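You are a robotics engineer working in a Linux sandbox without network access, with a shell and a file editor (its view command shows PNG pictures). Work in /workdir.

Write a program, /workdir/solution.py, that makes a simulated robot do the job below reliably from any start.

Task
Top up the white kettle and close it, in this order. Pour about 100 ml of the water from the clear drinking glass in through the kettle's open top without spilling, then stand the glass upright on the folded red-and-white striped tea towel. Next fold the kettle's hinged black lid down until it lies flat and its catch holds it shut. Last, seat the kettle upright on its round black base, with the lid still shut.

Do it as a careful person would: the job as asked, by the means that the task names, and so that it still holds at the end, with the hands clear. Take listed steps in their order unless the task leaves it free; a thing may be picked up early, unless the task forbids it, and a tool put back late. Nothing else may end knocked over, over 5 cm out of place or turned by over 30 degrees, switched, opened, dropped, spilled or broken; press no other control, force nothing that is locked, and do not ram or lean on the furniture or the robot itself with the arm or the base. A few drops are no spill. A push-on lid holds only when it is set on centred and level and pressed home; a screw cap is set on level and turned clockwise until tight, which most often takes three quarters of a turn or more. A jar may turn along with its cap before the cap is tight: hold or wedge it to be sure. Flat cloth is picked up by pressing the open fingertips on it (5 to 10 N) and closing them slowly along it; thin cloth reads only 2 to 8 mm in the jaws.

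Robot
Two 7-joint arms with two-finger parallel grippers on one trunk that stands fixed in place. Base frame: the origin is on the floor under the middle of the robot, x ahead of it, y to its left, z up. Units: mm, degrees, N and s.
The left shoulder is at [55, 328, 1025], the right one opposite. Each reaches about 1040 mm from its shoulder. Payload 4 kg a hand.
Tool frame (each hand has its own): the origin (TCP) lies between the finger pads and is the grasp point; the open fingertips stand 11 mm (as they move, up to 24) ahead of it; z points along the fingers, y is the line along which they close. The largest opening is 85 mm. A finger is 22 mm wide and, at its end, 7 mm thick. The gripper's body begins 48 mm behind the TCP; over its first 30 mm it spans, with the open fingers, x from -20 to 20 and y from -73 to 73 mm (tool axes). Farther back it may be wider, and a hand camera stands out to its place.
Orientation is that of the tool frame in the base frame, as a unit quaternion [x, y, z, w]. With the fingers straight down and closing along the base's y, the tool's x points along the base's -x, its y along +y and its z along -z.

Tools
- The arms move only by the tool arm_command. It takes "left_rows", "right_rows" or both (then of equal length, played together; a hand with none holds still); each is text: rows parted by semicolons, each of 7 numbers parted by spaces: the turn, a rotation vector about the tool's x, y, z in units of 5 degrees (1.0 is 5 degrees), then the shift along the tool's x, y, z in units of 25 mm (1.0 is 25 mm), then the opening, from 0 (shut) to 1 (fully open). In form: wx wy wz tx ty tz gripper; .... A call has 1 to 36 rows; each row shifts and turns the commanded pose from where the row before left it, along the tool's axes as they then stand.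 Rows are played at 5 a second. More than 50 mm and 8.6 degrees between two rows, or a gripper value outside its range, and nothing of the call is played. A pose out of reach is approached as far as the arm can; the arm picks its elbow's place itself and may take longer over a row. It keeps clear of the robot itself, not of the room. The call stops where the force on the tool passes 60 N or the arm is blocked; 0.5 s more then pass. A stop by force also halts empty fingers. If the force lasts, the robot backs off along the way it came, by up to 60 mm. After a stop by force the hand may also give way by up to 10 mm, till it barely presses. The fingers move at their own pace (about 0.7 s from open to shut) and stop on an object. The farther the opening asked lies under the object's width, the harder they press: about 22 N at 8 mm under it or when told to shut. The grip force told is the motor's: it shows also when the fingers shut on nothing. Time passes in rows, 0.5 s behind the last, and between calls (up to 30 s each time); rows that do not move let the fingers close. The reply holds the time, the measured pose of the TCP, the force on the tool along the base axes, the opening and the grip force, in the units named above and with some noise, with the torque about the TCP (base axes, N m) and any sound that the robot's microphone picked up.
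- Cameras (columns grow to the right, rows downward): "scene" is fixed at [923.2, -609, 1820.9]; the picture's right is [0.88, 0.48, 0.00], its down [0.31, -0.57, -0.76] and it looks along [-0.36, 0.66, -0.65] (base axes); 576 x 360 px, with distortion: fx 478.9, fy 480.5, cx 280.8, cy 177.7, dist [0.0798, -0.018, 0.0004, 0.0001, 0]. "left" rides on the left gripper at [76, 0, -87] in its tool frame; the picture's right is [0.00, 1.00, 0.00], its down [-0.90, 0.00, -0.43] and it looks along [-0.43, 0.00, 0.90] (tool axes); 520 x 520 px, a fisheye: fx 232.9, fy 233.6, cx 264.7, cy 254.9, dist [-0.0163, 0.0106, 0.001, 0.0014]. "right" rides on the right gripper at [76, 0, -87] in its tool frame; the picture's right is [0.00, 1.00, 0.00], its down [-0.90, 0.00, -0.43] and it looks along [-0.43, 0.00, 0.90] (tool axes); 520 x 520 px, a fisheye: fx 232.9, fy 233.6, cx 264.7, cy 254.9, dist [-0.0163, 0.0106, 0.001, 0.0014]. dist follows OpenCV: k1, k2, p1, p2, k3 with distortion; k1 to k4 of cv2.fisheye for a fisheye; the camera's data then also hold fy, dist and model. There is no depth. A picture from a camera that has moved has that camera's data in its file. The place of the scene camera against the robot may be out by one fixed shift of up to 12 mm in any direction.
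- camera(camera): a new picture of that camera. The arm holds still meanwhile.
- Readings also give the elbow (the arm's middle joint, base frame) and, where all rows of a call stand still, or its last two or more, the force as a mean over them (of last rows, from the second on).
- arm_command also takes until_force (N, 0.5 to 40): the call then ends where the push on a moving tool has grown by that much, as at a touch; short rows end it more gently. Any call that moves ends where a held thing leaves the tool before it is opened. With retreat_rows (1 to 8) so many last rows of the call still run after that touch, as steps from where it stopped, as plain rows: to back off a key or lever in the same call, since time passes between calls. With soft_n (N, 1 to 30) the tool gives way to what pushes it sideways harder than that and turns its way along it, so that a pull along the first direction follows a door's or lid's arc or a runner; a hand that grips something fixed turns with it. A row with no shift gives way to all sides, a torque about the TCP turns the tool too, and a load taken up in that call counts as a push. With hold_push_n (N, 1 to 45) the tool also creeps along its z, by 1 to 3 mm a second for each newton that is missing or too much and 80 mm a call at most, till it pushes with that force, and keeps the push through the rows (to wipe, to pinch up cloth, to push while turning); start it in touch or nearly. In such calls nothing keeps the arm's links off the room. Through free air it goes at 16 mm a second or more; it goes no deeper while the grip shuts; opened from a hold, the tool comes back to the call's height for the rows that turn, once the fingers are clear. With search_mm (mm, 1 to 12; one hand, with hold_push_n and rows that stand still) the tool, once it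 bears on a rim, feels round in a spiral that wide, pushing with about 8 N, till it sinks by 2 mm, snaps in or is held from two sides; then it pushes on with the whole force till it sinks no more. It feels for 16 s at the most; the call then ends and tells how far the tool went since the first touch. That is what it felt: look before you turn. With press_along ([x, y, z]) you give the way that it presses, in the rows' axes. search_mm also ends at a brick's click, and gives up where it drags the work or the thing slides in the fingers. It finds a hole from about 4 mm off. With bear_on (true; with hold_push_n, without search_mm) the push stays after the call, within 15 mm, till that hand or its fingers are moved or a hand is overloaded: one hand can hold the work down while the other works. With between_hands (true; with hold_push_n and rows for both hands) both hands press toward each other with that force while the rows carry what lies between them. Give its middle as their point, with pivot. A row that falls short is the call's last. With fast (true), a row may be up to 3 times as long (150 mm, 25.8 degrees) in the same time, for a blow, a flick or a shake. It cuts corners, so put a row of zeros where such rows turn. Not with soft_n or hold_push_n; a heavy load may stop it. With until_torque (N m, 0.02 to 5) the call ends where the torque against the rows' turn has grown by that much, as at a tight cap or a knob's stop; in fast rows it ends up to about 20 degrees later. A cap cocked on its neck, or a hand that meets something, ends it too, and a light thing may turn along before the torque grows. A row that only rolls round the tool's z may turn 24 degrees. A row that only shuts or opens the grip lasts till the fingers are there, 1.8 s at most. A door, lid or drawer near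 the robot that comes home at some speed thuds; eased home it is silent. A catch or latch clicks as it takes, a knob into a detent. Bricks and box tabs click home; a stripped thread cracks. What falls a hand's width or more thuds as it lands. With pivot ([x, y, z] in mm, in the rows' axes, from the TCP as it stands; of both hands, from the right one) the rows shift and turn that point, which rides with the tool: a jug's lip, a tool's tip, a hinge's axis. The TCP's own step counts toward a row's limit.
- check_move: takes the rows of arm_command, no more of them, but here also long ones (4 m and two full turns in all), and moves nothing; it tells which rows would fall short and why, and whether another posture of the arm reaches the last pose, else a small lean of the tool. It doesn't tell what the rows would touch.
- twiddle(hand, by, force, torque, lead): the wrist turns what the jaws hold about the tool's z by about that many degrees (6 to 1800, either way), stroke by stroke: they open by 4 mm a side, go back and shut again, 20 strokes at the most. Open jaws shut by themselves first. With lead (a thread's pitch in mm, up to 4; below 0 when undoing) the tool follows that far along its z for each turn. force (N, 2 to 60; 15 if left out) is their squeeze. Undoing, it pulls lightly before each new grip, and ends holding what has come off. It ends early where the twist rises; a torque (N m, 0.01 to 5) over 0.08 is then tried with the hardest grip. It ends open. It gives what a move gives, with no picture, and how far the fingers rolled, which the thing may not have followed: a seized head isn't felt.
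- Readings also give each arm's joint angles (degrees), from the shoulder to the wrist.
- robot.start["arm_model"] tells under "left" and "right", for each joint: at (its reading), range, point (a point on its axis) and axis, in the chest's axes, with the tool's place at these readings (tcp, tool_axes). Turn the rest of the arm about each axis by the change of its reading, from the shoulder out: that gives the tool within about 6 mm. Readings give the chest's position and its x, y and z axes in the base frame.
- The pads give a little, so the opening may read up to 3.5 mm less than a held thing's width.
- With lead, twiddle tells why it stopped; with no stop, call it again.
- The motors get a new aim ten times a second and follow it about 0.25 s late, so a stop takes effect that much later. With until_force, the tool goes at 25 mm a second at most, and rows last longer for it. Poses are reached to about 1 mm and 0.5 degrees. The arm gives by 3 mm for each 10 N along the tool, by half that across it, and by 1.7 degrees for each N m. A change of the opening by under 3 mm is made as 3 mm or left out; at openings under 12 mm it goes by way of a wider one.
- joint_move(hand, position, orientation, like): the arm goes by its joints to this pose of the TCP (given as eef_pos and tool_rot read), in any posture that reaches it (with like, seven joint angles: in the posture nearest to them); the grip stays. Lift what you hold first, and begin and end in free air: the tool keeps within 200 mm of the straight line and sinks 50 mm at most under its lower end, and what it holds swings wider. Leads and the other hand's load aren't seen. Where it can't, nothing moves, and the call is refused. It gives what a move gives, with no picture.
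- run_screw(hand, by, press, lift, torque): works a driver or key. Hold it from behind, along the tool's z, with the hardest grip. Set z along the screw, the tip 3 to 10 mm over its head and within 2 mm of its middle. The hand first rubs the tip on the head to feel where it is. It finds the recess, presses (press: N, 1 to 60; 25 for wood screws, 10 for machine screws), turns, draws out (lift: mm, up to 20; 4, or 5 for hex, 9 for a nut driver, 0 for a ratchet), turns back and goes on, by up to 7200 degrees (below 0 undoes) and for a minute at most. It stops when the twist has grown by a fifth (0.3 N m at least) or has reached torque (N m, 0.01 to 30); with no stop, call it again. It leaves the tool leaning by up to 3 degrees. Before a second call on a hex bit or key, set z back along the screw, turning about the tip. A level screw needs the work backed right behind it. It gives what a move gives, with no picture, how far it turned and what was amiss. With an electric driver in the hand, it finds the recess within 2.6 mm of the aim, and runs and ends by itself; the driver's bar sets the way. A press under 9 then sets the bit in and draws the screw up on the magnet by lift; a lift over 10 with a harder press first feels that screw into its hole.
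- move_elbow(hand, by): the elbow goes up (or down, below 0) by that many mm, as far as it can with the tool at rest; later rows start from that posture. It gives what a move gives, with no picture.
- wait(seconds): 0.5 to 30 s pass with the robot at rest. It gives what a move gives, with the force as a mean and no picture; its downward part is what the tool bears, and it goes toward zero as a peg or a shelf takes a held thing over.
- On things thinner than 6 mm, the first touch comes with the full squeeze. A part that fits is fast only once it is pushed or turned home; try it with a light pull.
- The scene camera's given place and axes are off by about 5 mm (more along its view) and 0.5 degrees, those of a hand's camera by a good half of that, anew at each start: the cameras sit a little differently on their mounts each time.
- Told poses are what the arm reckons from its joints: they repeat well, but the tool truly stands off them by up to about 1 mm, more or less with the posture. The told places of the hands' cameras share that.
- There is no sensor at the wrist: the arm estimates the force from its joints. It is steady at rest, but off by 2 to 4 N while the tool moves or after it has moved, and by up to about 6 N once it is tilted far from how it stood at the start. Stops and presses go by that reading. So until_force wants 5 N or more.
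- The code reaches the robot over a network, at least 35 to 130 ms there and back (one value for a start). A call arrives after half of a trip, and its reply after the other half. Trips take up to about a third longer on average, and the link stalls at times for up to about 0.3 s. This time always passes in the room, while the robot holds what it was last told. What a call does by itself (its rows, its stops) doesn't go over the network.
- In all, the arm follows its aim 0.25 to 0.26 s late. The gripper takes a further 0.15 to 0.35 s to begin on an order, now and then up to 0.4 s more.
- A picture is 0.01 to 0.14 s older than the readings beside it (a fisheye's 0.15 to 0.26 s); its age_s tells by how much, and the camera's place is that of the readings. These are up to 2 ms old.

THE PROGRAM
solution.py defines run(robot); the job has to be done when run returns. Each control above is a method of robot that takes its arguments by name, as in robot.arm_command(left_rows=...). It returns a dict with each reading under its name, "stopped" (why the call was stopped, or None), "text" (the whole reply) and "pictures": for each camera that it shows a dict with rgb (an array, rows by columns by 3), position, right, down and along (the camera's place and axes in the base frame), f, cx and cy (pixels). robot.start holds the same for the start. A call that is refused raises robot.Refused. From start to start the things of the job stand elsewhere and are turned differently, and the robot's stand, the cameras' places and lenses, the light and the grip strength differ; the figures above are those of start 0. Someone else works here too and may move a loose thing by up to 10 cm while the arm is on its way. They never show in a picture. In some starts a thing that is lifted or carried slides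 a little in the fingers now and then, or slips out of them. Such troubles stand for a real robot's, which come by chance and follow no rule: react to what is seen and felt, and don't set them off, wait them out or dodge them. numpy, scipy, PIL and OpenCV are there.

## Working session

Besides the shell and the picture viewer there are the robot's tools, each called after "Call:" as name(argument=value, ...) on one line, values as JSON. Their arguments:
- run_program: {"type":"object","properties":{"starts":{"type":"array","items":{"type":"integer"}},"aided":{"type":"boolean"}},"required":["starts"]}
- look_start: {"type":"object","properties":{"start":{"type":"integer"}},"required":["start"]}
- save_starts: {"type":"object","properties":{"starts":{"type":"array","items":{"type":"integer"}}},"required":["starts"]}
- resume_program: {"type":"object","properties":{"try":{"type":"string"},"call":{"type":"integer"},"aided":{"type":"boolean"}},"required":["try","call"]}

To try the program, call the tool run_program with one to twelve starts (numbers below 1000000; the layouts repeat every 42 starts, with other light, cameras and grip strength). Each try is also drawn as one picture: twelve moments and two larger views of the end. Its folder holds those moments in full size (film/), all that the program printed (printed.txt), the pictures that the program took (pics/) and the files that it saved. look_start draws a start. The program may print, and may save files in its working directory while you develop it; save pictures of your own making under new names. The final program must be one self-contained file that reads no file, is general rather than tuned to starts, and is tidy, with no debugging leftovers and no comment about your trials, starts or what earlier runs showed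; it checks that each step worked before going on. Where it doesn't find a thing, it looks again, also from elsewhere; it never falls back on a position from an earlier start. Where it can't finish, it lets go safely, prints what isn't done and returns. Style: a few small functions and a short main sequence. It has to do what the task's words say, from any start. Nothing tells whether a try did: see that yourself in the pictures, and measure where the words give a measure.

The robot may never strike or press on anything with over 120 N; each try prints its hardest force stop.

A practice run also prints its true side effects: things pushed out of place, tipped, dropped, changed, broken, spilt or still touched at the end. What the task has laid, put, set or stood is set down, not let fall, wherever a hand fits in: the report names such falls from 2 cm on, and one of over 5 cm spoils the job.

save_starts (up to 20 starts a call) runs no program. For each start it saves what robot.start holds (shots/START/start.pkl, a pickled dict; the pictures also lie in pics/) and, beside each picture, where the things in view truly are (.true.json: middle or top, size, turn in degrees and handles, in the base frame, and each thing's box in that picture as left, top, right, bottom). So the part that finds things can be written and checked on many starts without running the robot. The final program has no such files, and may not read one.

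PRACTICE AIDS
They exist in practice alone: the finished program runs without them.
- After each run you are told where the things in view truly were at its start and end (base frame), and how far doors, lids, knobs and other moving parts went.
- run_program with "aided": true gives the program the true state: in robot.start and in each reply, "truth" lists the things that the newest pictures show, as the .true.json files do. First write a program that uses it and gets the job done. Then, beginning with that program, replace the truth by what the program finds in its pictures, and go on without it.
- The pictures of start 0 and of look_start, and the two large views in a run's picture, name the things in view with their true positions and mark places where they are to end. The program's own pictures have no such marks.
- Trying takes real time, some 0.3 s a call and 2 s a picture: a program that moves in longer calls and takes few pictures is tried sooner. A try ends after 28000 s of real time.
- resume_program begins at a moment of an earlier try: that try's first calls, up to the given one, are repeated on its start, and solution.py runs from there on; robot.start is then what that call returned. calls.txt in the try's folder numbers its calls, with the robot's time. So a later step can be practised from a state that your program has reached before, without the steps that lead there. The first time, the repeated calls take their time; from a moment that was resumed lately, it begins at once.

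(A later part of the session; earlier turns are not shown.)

Call:
run_program(starts=[8430,8431,8433,8434,8437,8438,8439,8440,8402,8410,8422,8451], aided=false)

```text
start 8430: the program ran to its end; ended at 408 s after 277 calls; force stops 0; side effects: none; picture: runs/067_start8430/film.png
truly, at the start (base frame, mm): drinking glass middle [594.0, -36.0, 956.0], turned -6.0 degrees; kettle middle [819.0, 106.0, 1008.0], turned -169.0 degrees; folded tea towel middle [599.0, 393.0, 918.0], turned 21.0 degrees; kettle lid middle [798.0, 101.0, 1166.0], turned to 81.8 degrees (shut 0.0, open 82.0); kettle base top [845.0, 345.0, 927.0], turned 92.0 degrees; kettle switch middle [777.0, 196.0, 932.0], turned to 0.0 degrees (shut 0.0, open 14.0); kettle base middle [845.0, 345.0, 921.0], turned -178.0 degrees; top kitchen unit drawer middle [725.0, 199.0, 787.0], slid to 0.0 (shut 0.0, open 475.0)
truly, at the end (base frame, mm): drinking glass middle [597.0, 392.0, 973.0], turned 51.0 degrees; kettle middle [838.0, 318.0, 1024.0], turned -105.0 degrees; folded tea towel middle [599.0, 393.0, 918.0], turned 21.0 degrees; kettle lid middle [846.0, 344.0, 1125.0], turned to -0.0 degrees (shut 0.0, open 82.0); kettle base top [845.0, 345.0, 927.0], turned 92.0 degrees; kettle switch middle [739.0, 319.0, 948.0], turned to 0.0 degrees (shut 0.0, open 14.0); kettle base middle [845.0, 345.0, 921.0], turned -178.0 degrees; kettle base cord middle [947.0, 182.0, 972.0]; top kitchen unit drawer middle [725.0, 199.0, 787.0], slid to 0.0 (shut 0.0, open 475.0); kettle base plug middle [1088.0, 140.0, 1080.0], turned -90.0 degrees; empty condensed milk tin middle [1030.0, 30.0, 951.0], turned -180.0 degrees; second kitchen unit drawer middle [725.0, 199.0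, 642.0], slid to 0.0 (shut 0.0, open 475.0)
truly, parts that move: kettle lid turns from 0 (shut) to 82 (open) degrees: 81.8 at the start, -0 to 81.9 on the way, -0 at the end; kettle switch turns from 0 (shut) to 14 (open) degrees: 0 at the start, 0 to 0 on the way, 0 at the end; top kitchen unit drawer slides from 0 (shut) to 475 (open) mm: 0 at the start, 0 to 0 on the way, 0 at the end; tap spout turns from 0 (shut) to 60 (open) degrees: 0 at the start, 0 to 0 on the way, 0 at the end; second kitchen unit drawer slides from 0 (shut) to 475 (open) mm: 0 at the start, 0 to 0 on the way, 0 at the end
 againl w2 arrange [ 0. 60.] regraspAbout 97 ml were poured.
 seats [20. 20.] [198 click] seats [20. 20.] lift 15 short 0 off [ 1.5  0.3 30.5] F14 final [1.4 2.6]All done.
 cpu56

start 8431: the program ran to its end; ended at 473 s after 334 calls; force stops 0; side effects: none; picture: runs/067_start8431/film.png
truly, at the start (base frame, mm): drinking glass middle [687.0, 63.0, 956.0], turned 147.0 degrees; kettle middle [879.0, 109.0, 1008.0], turned 92.0 degrees; folded tea towel middle [612.0, 436.0, 918.0], turned 98.0 degrees; kettle lid middle [877.0, 131.0, 1166.0], turned to 81.8 degrees (shut 0.0, open 82.0); kettle base top [921.0, 426.0, 927.0], turned 176.0 degrees
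truly, at the end (base frame, mm): drinking glass middle [612.0, 436.0, 973.0], turned -178.0 degrees; kettle middle [922.0, 395.0, 1024.0], turned -92.0 degrees; folded tea towel middle [612.0, 436.0, 918.0], turned 98.0 degrees; kettle lid middle [924.0, 423.0, 1125.0], turned to -0.0 degrees (shut 0.0, open 82.0); kettle base top [921.0, 426.0, 927.0], turned 176.0 degrees; kettle switch middle [825.0, 375.0, 948.0], turned to 0.0 degrees (shut 0.0, open 14.0); kettle base middle [921.0, 426.0, 921.0], turned -94.0 degrees; kettle base cord middle [1047.0, 271.0, 944.0]; top kitchen unit drawer middle [725.0, 249.0, 787.0], slid to 0.0 (shut 0.0, open 475.0); kettle base plug middle [1088.0, 190.0, 1080.0], turned -90.0 degrees; empty condensed milk tin middle [1030.0, 80.0, 951.0], turned -180.0 degrees; washing-up liquid cap middle [1008.0, -19.0, 1091.0], turned -90.0 degrees; bottle of washing-up liquid middle [1008.0, -19.0, 1002.0], turned -90.0 degrees
truly, parts that move: kettle lid turns from 0 (shut) to 82 (open) degrees: 81.8 at the start, -0 to 82 on the way, -0 at the end; kettle switch turns from 0 (shut) to 14 (open) degrees: 0 at the start, 0 to 0 on the way, 0 at the end; top kitchen unit drawer slides from 0 (shut) to 475 (open) mm: 0 at the start, 0 to 0 on the way, 0 at the end; tap spout turns from 0 (shut) to 60 (open) degrees: 0 at the start, 0 to 0 on the way, 0 at the end; second kitchen unit drawer slides from 0 (shut) to 475 (open) mm: 0 at the start, 0 to 0 on the way, 0 at the end
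 againl w2 unwindAbout 99 ml were poured.
 seats [ 12. -61.] arrange [ 0. 50.] arrange [60. -0.] arrange [ 0. 38.] arrange [ 0. 30.] [245 click] seats [ 12. -61.] lift 16 short 0 off [ 3.1  2.6 33.2] F16 final [1.3 1.1]All done.
 cpu60

start 8433: the program ran to its end; ended at 439 s after 311 calls; force stops 0; side effects: none; picture: runs/067_start8433/film.png
truly, at the start (base frame, mm): drinking glass middle [669.0, -95.0, 956.0], turned -72.0 degrees; kettle middle [893.0, 59.0, 1008.0], turned -102.0 degrees; folded tea towel middle [615.0, 358.0, 918.0], turned -76.0 degrees; kettle lid middle [889.0, 38.0, 1166.0], turned to 81.8 degrees (shut 0.0, open 82.0); kettle base top [916.0, 377.0, 927.0], turned 180.0 degrees
truly, at the end (base frame, mm): drinking glass middle [616.0, 355.0, 973.0], turned -52.0 degrees; kettle middle [915.0, 346.0, 1024.0], turned -99.0 degrees; folded tea towel middle [615.0, 358.0, 918.0], turned -76.0 degrees; kettle lid middle [920.0, 373.0, 1125.0], turned to -0.0 degrees (shut 0.0, open 82.0); kettle base top [916.0, 377.0, 927.0], turned 180.0 degrees; kettle switch middle [816.0, 337.0, 948.0], turned to 0.0 degrees (shut 0.0, open 14.0); kettle base middle [916.0, 377.0, 921.0], turned -90.0 degrees; top kitchen unit drawer middle [775.0, 199.0, 787.0], slid to 0.0 (shut 0.0, open 475.0); kettle base cord middle [1071.0, 232.0, 949.0]; kettle base plug middle [1138.0, 140.0, 1080.0], turned -90.0 degrees; empty condensed milk tin middle [1080.0, 30.0, 951.0], turned -180.0 degrees; second kitchen unit drawer middle [775.0, 199.0, 642.0], slid to 0.0 (shut 0.0, open 475.0)
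truly, parts that move: kettle lid turns from 0 (shut) to 82 (open) degrees: 81.8 at the start, -0 to 81.9 on the way, -0 at the end; kettle switch turns from 0 (shut) to 14 (open) degrees: 0 at the start, 0 to 0 on the way, 0 at the end; top kitchen unit drawer slides from 0 (shut) to 475 (open) mm: 0 at the start, 0 to 0 on the way, 0 at the end; second kitchen unit drawer slides from 0 (shut) to 475 (open) mm: 0 at the start, 0 to 0 on the way, 0 at the end
 againl w2 unwindAbout 98 ml were poured.
 seats [ 20. -63.] arrange [  0. -45.] arrange [60. -0.] arrange [ 0. 15.] [227 click] seats [ 20. -64.] lift 15 short 0 off [ 1.  -5.2 30.2] F14 final [4.5 1.2]All done.
 cpu57

start 8434: the program ran to its end; ended at 387 s after 271 calls; force stops 0; side effects: none; picture: runs/067_start8434/film.png
truly, at the start (base frame, mm): drinking glass middle [631.0, 44.0, 956.0], turned 105.0 degrees; kettle middle [832.0, -9.0, 1008.0], turned 123.0 degrees; folded tea towel middle [614.0, 380.0, 918.0], turned 158.0 degrees; kettle lid middle [819.0, 9.0, 1166.0], turned to 81.8 degrees (shut 0.0, open 82.0); kettle base top [952.0, 325.0, 927.0], turned 34.0 degrees
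truly, at the end (base frame, mm): drinking glass middle [612.0, 380.0, 973.0], turned -170.0 degrees; kettle middle [936.0, 352.0, 1024.0], turned 116.0 degrees; folded tea towel middle [614.0, 380.0, 918.0], turned 158.0 degrees; kettle lid middle [948.0, 326.0, 1125.0], turned to -0.0 degrees (shut 0.0, open 82.0); kettle base cord middle [961.0, 213.0, 978.0]; kettle base middle [952.0, 325.0, 921.0], turned 124.0 degrees; kettle base plug middle [1088.0, 140.0, 1080.0], turned -90.0 degrees; top kitchen unit drawer middle [725.0, 199.0, 787.0], slid to 0.0 (shut 0.0, open 475.0); empty condensed milk tin middle [1030.0, 30.0, 951.0], turned -180.0 degrees; washing-up liquid cap middle [1008.0, -69.0, 1091.0], turned -90.0 degrees; bottle of washing-up liquid middle [1008.0, -69.0, 1002.0], turned -90.0 degrees; second kitchen unit drawer middle [725.0, 199.0, 642.0], slid to 0.0 (shut 0.0, open 475.0)
truly, parts that move: kettle lid turns from 0 (shut) to 82 (open) degrees: 81.8 at the start, -0 to 81.9 on the way, -0 at the end; kettle switch turns from 0 (shut) to 14 (open) degrees: 0 at the start, 0 to 0 on the way, 0 at the end; top kitchen unit drawer slides from 0 (shut) to 475 (open) mm: 0 at the start, 0 to 0 on the way, 0 at the end; second kitchen unit drawer slides from 0 (shut) to 475 (open) mm: 0 at the start, 0 to 0 on the way, 0 at the end; tap spout turns from 0 (shut) to 60 (open) degrees: 0 at the start, 0 to 0 on the way, 0 at the end
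l w2 arrange [  0. -45.] unwindAbout 100 ml were poured.
 seats [-2. 12.] arrange [ 0. 15.] [184 click] seats [ 1. 12.] lift 15 short 0 off [-0.5 -2.  33.1] F17 final [-2.6 -1.1]All done.
 cpu39

start 8437: the program ran to its end; ended at 384 s after 264 calls; force stops 0; side effects: none; picture: runs/067_start8437/film.png
truly, at the start (base frame, mm): drinking glass middle [524.0, -38.0, 956.0], turned 149.0 degrees; kettle middle [804.0, -37.0, 1008.0], turned -173.0 degrees; folded tea towel middle [627.0, 389.0, 918.0], turned 137.0 degrees; kettle lid middle [782.0, -40.0, 1166.0], turned to 81.8 degrees (shut 0.0, open 82.0); kettle base top [903.0, 405.0, 927.0], turned -168.0 degrees
truly, at the end (base frame, mm): drinking glass middle [623.0, 389.0, 973.0], turned -101.0 degrees; kettle middle [899.0, 377.0, 1024.0], turned -98.0 degrees; folded tea towel middle [627.0, 389.0, 918.0], turned 137.0 degrees; kettle lid middle [904.0, 405.0, 1125.0], turned to -0.0 degrees (shut 0.0, open 82.0); kettle base top [903.0, 405.0, 927.0], turned -168.0 degrees; kettle switch middle [801.0, 366.0, 948.0], turned to 0.0 degrees (shut 0.0, open 14.0); kettle base middle [903.0, 405.0, 921.0], turned -78.0 degrees; top kitchen unit drawer middle [725.0, 249.0, 787.0], slid to 0.0 (shut 0.0, open 475.0); kettle base cord middle [1043.0, 277.0, 945.0]; kettle base plug middle [1088.0, 190.0, 1080.0], turned -90.0 degrees; empty condensed milk tin middle [1030.0, 80.0, 951.0], turned -180.0 degrees; washing-up liquid cap middle [1008.0, -19.0, 1091.0], turned -90.0 degrees; bottle of washing-up liquid middle [1008.0, -19.0, 1002.0], turned -90.0 degrees; second kitchen unit drawer middle [725.0, 249.0, 642.0], slid to 0.0 (shut 0.0, open 475.0)
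truly, parts that move: kettle lid turns from 0 (shut) to 82 (open) degrees: 81.8 at the start, -0 to 81.9 on the way, -0 at the end; kettle switch turns from 0 (shut) to 14 (open) degrees: 0 at the start, 0 to 0 on the way, 0 at the end; top kitchen unit drawer slides from 0 (shut) to 475 (open) mm: 0 at the start, 0 to 0 on the way, 0 at the end; second kitchen unit drawer slides from 0 (shut) to 475 (open) mm: 0 at the start, 0 to 0 on the way, 0 at the end; tap spout turns from 0 (shut) to 60 (open) degrees: 0 at the start, 0 to 0 on the way, 0 at the end; tap lever turns from 0 (shut) to 40 (open) degrees: -0 at the start, -0 to -0 on the way, -0 at the end
l w2 arrange [ 0. 45.] unwindAbout 99 ml were poured.
 seats [20. -6.] unwind [185 click] seats [20. -6.] lift 14 short 0 off [-2.5 -4.2 31.5] F15 final [1.9 3.7]All done.
 cpu63

start 8438: the program ran to its end; ended at 457 s after 333 calls; force stops 0; side effects: none; picture: runs/067_start8438/film.png
truly, at the start (base frame, mm): drinking glass middle [902.0, -114.0, 956.0], turned -77.0 degrees; kettle middle [856.0, 117.0, 1008.0], turned -2.0 degrees; folded tea towel middle [598.0, 216.0, 918.0], turned -31.0 degrees; kettle lid middle [878.0, 117.0, 1166.0], turned to 81.8 degrees (shut 0.0, open 82.0); kettle base top [818.0, 327.0, 927.0], turned -177.0 degrees
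truly, at the end (base frame, mm): drinking glass middle [595.0, 215.0, 973.0], turned -46.0 degrees; kettle middle [816.0, 294.0, 1024.0], turned -98.0 degrees; folded tea towel middle [598.0, 216.0, 918.0], turned -31.0 degrees; kettle lid middle [820.0, 321.0, 1125.0], turned to -0.0 degrees (shut 0.0, open 82.0); kettle base top [818.0, 327.0, 927.0], turned -177.0 degrees; kettle switch middle [717.0, 284.0, 948.0], turned to 0.0 degrees (shut 0.0, open 14.0); kettle base middle [818.0, 327.0, 921.0], turned -87.0 degrees; top kitchen unit drawer middle [725.0, 199.0, 787.0], slid to 0.0 (shut 0.0, open 475.0); kettle base cord middle [1001.0, 206.0, 948.0]; kettle base plug middle [1088.0, 140.0, 1080.0], turned -90.0 degrees; second kitchen unit drawer middle [725.0, 199.0, 642.0], slid to 0.0 (shut 0.0, open 475.0); empty condensed milk tin middle [1030.0, 30.0, 951.0], turned -180.0 degrees
truly, parts that move: kettle lid turns from 0 (shut) to 82 (open) degrees: 81.8 at the start, -0 to 82 on the way, -0 at the end; kettle switch turns from 0 (shut) to 14 (open) degrees: 0 at the start, 0 to 0 on the way, 0 at the end; top kitchen unit drawer slides from 0 (shut) to 475 (open) mm: 0 at the start, 0 to 0 on the way, 0 at the end; tap spout turns from 0 (shut) to 60 (open) degrees: 0 at the start, 0 to 0 on the way, 0 at the end; tap lever turns from 0 (shut) to 40 (open) degrees: -0 at the start, -0 to -0 on the way, -0 at the end; second kitchen unit drawer slides from 0 (shut) to 475 (open) mm: 0 at the start, 0 to 0 on the way, 0 at the end
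l w2 unwindAbout 100 ml were poured.
 seats [20. 20.] arrange [  0. -26.] unwind arrange [  0. -30.] arrange [  0. -45.] unwind [244 click] unwind seats [20. 20.] lift 15 short 0 off [ 5.9  0.1 31.1] F14 final [ 2.2 -2.1]All done.
 cpu45

start 8439: the program ran to its end; ended at 416 s after 289 calls; force stops 0; side effects: none; picture: runs/067_start8439/film.png
truly, at the start (base frame, mm): drinking glass middle [535.0, -100.0, 956.0], turned 31.0 degrees; kettle middle [760.0, 28.0, 1008.0], turned -4.0 degrees; folded tea towel middle [695.0, 361.0, 918.0], turned 104.0 degrees; kettle lid middle [782.0, 27.0, 1166.0], turned to 81.8 degrees (shut 0.0, open 82.0); kettle base top [928.0, 339.0, 927.0], turned -180.0 degrees; top kitchen unit drawer middle [725.0, 199.0, 787.0], slid to 0.0 (shut 0.0, open 475.0)
truly, at the end (base frame, mm): drinking glass middle [692.0, 361.0, 973.0], turned 41.0 degrees; kettle middle [924.0, 314.0, 1024.0], turned -96.0 degrees; folded tea towel middle [695.0, 361.0, 918.0], turned 104.0 degrees; kettle lid middle [928.0, 341.0, 1125.0], turned to -0.0 degrees (shut 0.0, open 82.0); kettle base top [928.0, 339.0, 927.0], turned 180.0 degrees; kettle switch middle [825.0, 302.0, 948.0], turned to 0.0 degrees (shut 0.0, open 14.0); kettle base middle [928.0, 339.0, 921.0], turned -90.0 degrees; top kitchen unit drawer middle [725.0, 199.0, 787.0], slid to 0.0 (shut 0.0, open 475.0); kettle base cord middle [1052.0, 198.0, 942.0]; kettle base plug middle [1088.0, 140.0, 1080.0], turned -90.0 degrees; empty condensed milk tin middle [1030.0, 30.0, 951.0], turned -180.0 degrees; washing-up liquid cap middle [1008.0, -69.0, 1091.0], turned -90.0 degrees; bottle of washing-up liquid middle [1008.0, -69.0, 1002.0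], turned -90.0 degrees; second kitchen unit drawer middle [725.0, 199.0, 642.0], slid to 0.0 (shut 0.0, open 475.0)
truly, parts that move: kettle lid turns from 0 (shut) to 82 (open) degrees: 81.8 at the start, -0 to 82 on the way, -0 at the end; top kitchen unit drawer slides from 0 (shut) to 475 (open) mm: 0 at the start, 0 to 0 on the way, 0 at the end; kettle switch turns from 0 (shut) to 14 (open) degrees: 0 at the start, 0 to 0 on the way, 0 at the end; second kitchen unit drawer slides from 0 (shut) to 475 (open) mm: 0 at the start, 0 to 0 on the way, 0 at the end; tap spout turns from 0 (shut) to 60 (open) degrees: 0 at the start, 0 to 0 on the way, 0 at the end
l w2 unwindAbout 99 ml were poured.
 seats [20. 16.] arrange [  0. -38.] unwind arrange [  0. -45.] [198 click] seats [20. 16.] unwind lift 15 short 0 off [ 3.9 -5.5 30.8] F14 final [0.2 7. ]All done.
 cpu56

start 8440: the program ran to its end; ended at 356 s after 246 calls; force stops 0; side effects: none; picture: runs/067_start8440/film.png
truly, at the start (base frame, mm): drinking glass middle [653.0, 95.0, 956.0], turned -63.0 degrees; kettle middle [863.0, 25.0, 1008.0], turned -86.0 degrees; folded tea towel middle [581.0, 317.0, 918.0], turned -84.0 degrees; kettle lid middle [865.0, 3.0, 1166.0], turned to 81.8 degrees (shut 0.0, open 82.0); kettle base top [804.0, 339.0, 927.0], turned 174.0 degrees
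truly, at the end (base frame, mm): drinking glass middle [579.0, 315.0, 973.0], turned -62.0 degrees; kettle middle [798.0, 308.0, 1024.0], turned -102.0 degrees; folded tea towel middle [581.0, 317.0, 918.0], turned -84.0 degrees; kettle lid middle [805.0, 335.0, 1125.0], turned to -0.0 degrees (shut 0.0, open 82.0); kettle base top [804.0, 339.0, 927.0], turned 174.0 degrees; kettle switch middle [699.0, 304.0, 948.0], turned to 0.0 degrees (shut 0.0, open 14.0); kettle base middle [804.0, 339.0, 921.0], turned -96.0 degrees; top kitchen unit drawer middle [725.0, 199.0, 787.0], slid to 0.0 (shut 0.0, open 475.0); kettle base cord middle [990.0, 207.0, 951.0]; kettle base plug middle [1088.0, 140.0, 1080.0], turned -90.0 degrees; second kitchen unit drawer middle [725.0, 199.0, 642.0], slid to 0.0 (shut 0.0, open 475.0)
truly, parts that move: kettle lid turns from 0 (shut) to 82 (open) degrees: 81.8 at the start, -0 to 81.9 on the way, -0 at the end; kettle switch turns from 0 (shut) to 14 (open) degrees: 0 at the start, 0 to 0 on the way, 0 at the end; top kitchen unit drawer slides from 0 (shut) to 475 (open) mm: 0 at the start, 0 to 0 on the way, 0 at the end; second kitchen unit drawer slides from 0 (shut) to 475 (open) mm: 0 at the start, 0 to 0 on the way, 0 at the end; tap spout turns from 0 (shut) to 60 (open) degrees: 0 at the start, 0 to 0 on the way, 0 at the end
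l w2 unwindAbout 97 ml were poured.
 seats [20. 15.] arrange [  0. -30.] [148 click] unwind seats [20. 15.] unwind lift 15 short 0 off [ 4.8 -1.8 31.3] F13 final [0.2 0.2]All done.
 cpu51

start 8402: the program ran to its end; ended at 380 s after 276 calls; force stops 0; side effects: none; picture: runs/067_start8402/film.png
truly, at the start (base frame, mm): drinking glass middle [715.0, 531.0, 956.0], turned -93.0 degrees; kettle middle [395.0, 530.0, 1008.0], turned -100.0 degrees; folded tea towel middle [156.0, 651.0, 918.0], turned -43.0 degrees; kettle lid middle [392.0, 509.0, 1166.0], turned to 81.8 degrees (shut 0.0, open 82.0); kettle base top [343.0, 811.0, 927.0], turned -138.0 degrees; kettle switch middle [296.0, 524.0, 932.0], turned to 0.0 degrees (shut 0.0, open 14.0); top kitchen unit drawer middle [408.0, 618.0, 787.0], slid to 0.0 (shut 0.0, open 475.0)
truly, at the end (base frame, mm): drinking glass middle [166.0, 653.0, 973.0], turned -45.0 degrees; kettle middle [371.0, 805.0, 1024.0], turned -7.0 degrees; folded tea towel middle [156.0, 651.0, 918.0], turned -43.0 degrees; kettle lid middle [343.0, 809.0, 1125.0], turned to -0.0 degrees (shut 0.0, open 82.0); kettle switch middle [383.0, 706.0, 948.0], turned to 0.0 degrees (shut 0.0, open 14.0); kettle base middle [343.0, 811.0, 921.0], turned -48.0 degrees; top kitchen unit drawer middle [408.0, 618.0, 787.0], slid to 0.0 (shut 0.0, open 475.0); kettle base cord middle [570.0, 837.0, 958.0]; kettle base plug middle [705.0, 833.0, 1080.0], turned -45.0 degrees; empty condensed milk tin middle [742.0, 714.0, 951.0], turned -135.0 degrees; second kitchen unit drawer middle [408.0, 618.0, 642.0], slid to 0.0 (shut 0.0, open 475.0)
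truly, parts that move: kettle lid turns from 0 (shut) to 82 (open) degrees: 81.8 at the start, -0 to 81.9 on the way, -0 at the end; kettle switch turns from 0 (shut) to 14 (open) degrees: 0 at the start, 0 to 0 on the way, 0 at the end; top kitchen unit drawer slides from 0 (shut) to 475 (open) mm: 0 at the start, 0 to 0 on the way, 0 at the end; tap spout turns from 0 (shut) to 60 (open) degrees: 0 at the start, 0 to 0 on the way, 0 at the end; tap lever turns from 0 (shut) to 40 (open) degrees: -0 at the start, -0 to -0 on the way, -0 at the end; second kitchen unit drawer slides from 0 (shut) to 475 (open) mm: 0 at the start, 0 to 0 on the way, 0 at the end
l w2 arrange [ 0. 38.] arrange [ 0. 45.] unwindAbout 97 ml were poured.
 UNSEEN42 to seats [20. 17.] [205 click] seats [20. 17.] lift 16 short 0 off [ 3.9  5.4 30.3] F14 final [-2.6 -2.6]All done.
 cpu64

start 8410: the program ran to its end; ended at 307 s after 211 calls; force stops 0; side effects: none; picture: runs/067_start8410/film.png
truly, at the start (base frame, mm): drinking glass middle [453.0, -473.0, 956.0], turned 138.0 degrees; kettle middle [638.0, -555.0, 1008.0], turned -147.0 degrees; folded tea towel middle [593.0, -257.0, 918.0], turned 89.0 degrees; kettle lid middle [620.0, -567.0, 1166.0], turned to 81.8 degrees (shut 0.0, open 82.0); kettle base top [903.0, -444.0, 927.0], turned -46.0 degrees; kettle switch middle [566.0, -487.0, 932.0], turned to 0.0 degrees (shut 0.0, open 14.0); top kitchen unit drawer middle [653.0, -372.0, 787.0], slid to 0.0 (shut 0.0, open 475.0)
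truly, at the end (base frame, mm): drinking glass middle [592.0, -254.0, 973.0], turned 42.0 degrees; kettle middle [880.0, -473.0, 1029.0], turned -139.0 degrees; folded tea towel middle [593.0, -257.0, 918.0], turned 89.0 degrees; kettle lid middle [906.0, -455.0, 1128.0], turned to -0.0 degrees (shut 0.0, open 82.0); kettle base top [900.0, -455.0, 927.0], turned -42.0 degrees; kettle switch middle [794.0, -417.0, 957.0], turned to 0.0 degrees (shut 0.0, open 14.0); kettle base middle [900.0, -455.0, 921.0], turned 48.0 degrees; kettle base cord middle [853.0, -533.0, 958.0]; top kitchen unit drawer middle [653.0, -372.0, 787.0], slid to 0.0 (shut 0.0, open 475.0); kettle base plug middle [868.0, -670.0, 1080.0], turned -135.0 degrees; empty condensed milk tin middle [750.0, -707.0, 951.0], turned 135.0 degrees; washing-up liquid cap middle [664.0, -762.0, 1091.0], turned -135.0 degrees
truly, parts that move: kettle lid turns from 0 (shut) to 82 (open) degrees: 81.8 at the start, -0 to 81.8 on the way, -0 at the end; kettle switch turns from 0 (shut) to 14 (open) degrees: 0 at the start, 0 to 0 on the way, 0 at the end; top kitchen unit drawer slides from 0 (shut) to 475 (open) mm: 0 at the start, 0 to 0 on the way, 0 at the end; tap spout turns from 0 (shut) to 60 (open) degrees: 0 at the start, 0 to 0 on the way, 0 at the end; second kitchen unit drawer slides from 0 (shut) to 475 (open) mm: 0 at the start, 0 to 0 on the way, 0 at the end
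 againr w2 unwindAbout 96 ml were poured.
 seats [20. 20.] [140 click] seats [20. 20.] lift 16 short 0 off [ 3.5  3.4 29.4] F14 final [-1.   3.3]All done.
 cpu52

start 8422: the program ran to its end; ended at 446 s after 309 calls; force stops 0; side effects: none; picture: runs/067_start8422/film.png
truly, at the start (base frame, mm): drinking glass middle [535.0, 380.0, 956.0], turned -1.0 degrees; kettle middle [577.0, 609.0, 1008.0], turned 105.0 degrees; folded tea towel middle [339.0, 456.0, 918.0], turned 28.0 degrees; kettle lid middle [571.0, 630.0, 1166.0], turned to 81.8 degrees (shut 0.0, open 82.0); kettle base top [480.0, 868.0, 927.0], turned 34.0 degrees; top kitchen unit drawer middle [408.0, 618.0, 787.0], slid to 0.0 (shut 0.0, open 475.0)
truly, at the end (base frame, mm): drinking glass middle [338.0, 456.0, 973.0], turned 9.0 degrees; kettle middle [460.0, 872.0, 1027.0], turned -172.0 degrees; folded tea towel middle [339.0, 456.0, 918.0], turned 28.0 degrees; kettle lid middle [487.0, 880.0, 1128.0], turned to -0.0 degrees (shut 0.0, open 82.0); kettle base cord middle [567.0, 826.0, 958.0]; kettle base plug middle [705.0, 833.0, 1080.0], turned -45.0 degrees; kettle base middle [494.0, 867.0, 921.0], turned 134.0 degrees; empty condensed milk tin middle [742.0, 714.0, 951.0], turned -135.0 degrees; washing-up liquid cap middle [797.0, 629.0, 1091.0], turned -45.0 degrees; bottle of washing-up liquid middle [797.0, 629.0, 1002.0], turned -45.0 degrees; top kitchen unit drawer middle [408.0, 618.0, 787.0], slid to 0.0 (shut 0.0, open 475.0)
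truly, parts that move: kettle lid turns from 0 (shut) to 82 (open) degrees: 81.8 at the start, -0 to 81.8 on the way, -0 at the end; top kitchen unit drawer slides from 0 (shut) to 475 (open) mm: 0 at the start, 0 to 0 on the way, 0 at the end; kettle switch turns from 0 (shut) to 14 (open) degrees: 0 at the start, 0 to 0 on the way, 0 at the end; tap spout turns from 0 (shut) to 60 (open) degrees: 0 at the start, 0 to 0 on the way, 0 at the end; second kitchen unit drawer slides from 0 (shut) to 475 (open) mm: 0 at the start, 0 to 0 on the way, 0 at the end
 againl w2 unwindAbout 99 ml were poured.
 seats [20. 20.] [135 click] unwind seats [20. 20.] lift 14 short 0 off [-17.3  -3.3  25. ] F11 off [-17.3  -3.   21.9] F-0 final [-19.    0.6] seats [20. 20.] arrange [ 0. 15.] lift 15 off [-10.8   4.7  49.2] F15 off [ 0.2  2.8 34.9] F15 final [0.4 2.4]All done.
 cpu80

start 8451: the program ran to its end; ended at 408 s after 281 calls; force stops 0; side effects: none; picture: runs/067_start8451/film.png
truly, at the start (base frame, mm): drinking glass middle [673.0, -64.0, 956.0], turned 83.0 degrees; kettle middle [679.0, 100.0, 1008.0], turned -168.0 degrees; folded tea towel middle [612.0, 430.0, 918.0], turned -6.0 degrees; kettle lid middle [658.0, 95.0, 1166.0], turned to 81.8 degrees (shut 0.0, open 82.0); kettle base top [913.0, 342.0, 927.0], turned 4.0 degrees; kettle switch middle [636.0, 189.0, 932.0], turned to 0.0 degrees (shut 0.0, open 14.0)
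truly, at the end (base frame, mm): drinking glass middle [609.0, 430.0, 973.0], turned 133.0 degrees; kettle middle [905.0, 362.0, 1027.0], turned 126.0 degrees; folded tea towel middle [612.0, 430.0, 918.0], turned -6.0 degrees; kettle lid middle [922.0, 344.0, 1128.0], turned to -0.0 degrees (shut 0.0, open 82.0); kettle base cord middle [963.0, 262.0, 959.0]; kettle base middle [925.0, 333.0, 921.0], turned 101.0 degrees; kettle base plug middle [1088.0, 190.0, 1080.0], turned -90.0 degrees; top kitchen unit drawer middle [725.0, 249.0, 787.0], slid to 0.0 (shut 0.0, open 475.0); empty condensed milk tin middle [1030.0, 80.0, 951.0], turned -180.0 degrees; washing-up liquid cap middle [1008.0, -19.0, 1091.0], turned -90.0 degrees; bottle of washing-up liquid middle [1008.0, -19.0, 1002.0], turned -90.0 degrees; second kitchen unit drawer middle [725.0, 249.0, 642.0], slid to 0.0 (shut 0.0, open 475.0)
truly, parts that move: kettle lid turns from 0 (shut) to 82 (open) degrees: 81.8 at the start, -0 to 81.9 on the way, -0 at the end; kettle switch turns from 0 (shut) to 14 (open) degrees: 0 at the start, 0 to 0 on the way, 0 at the end; top kitchen unit drawer slides from 0 (shut) to 475 (open) mm: 0 at the start, 0 to 0 on the way, 0 at the end; second kitchen unit drawer slides from 0 (shut) to 475 (open) mm: 0 at the start, 0 to 0 on the way, 0 at the end
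l w2 arrange [  0. -38.] arrange [  0. -45.] unwindAbout 100 ml were poured.
 seats [20. 20.] [198 click] seats [20. 20.] lift 17 short 0 off [-8.8  2.9 30.2] F13 final [-3.6 -3.7]All done.
 cpu47
```

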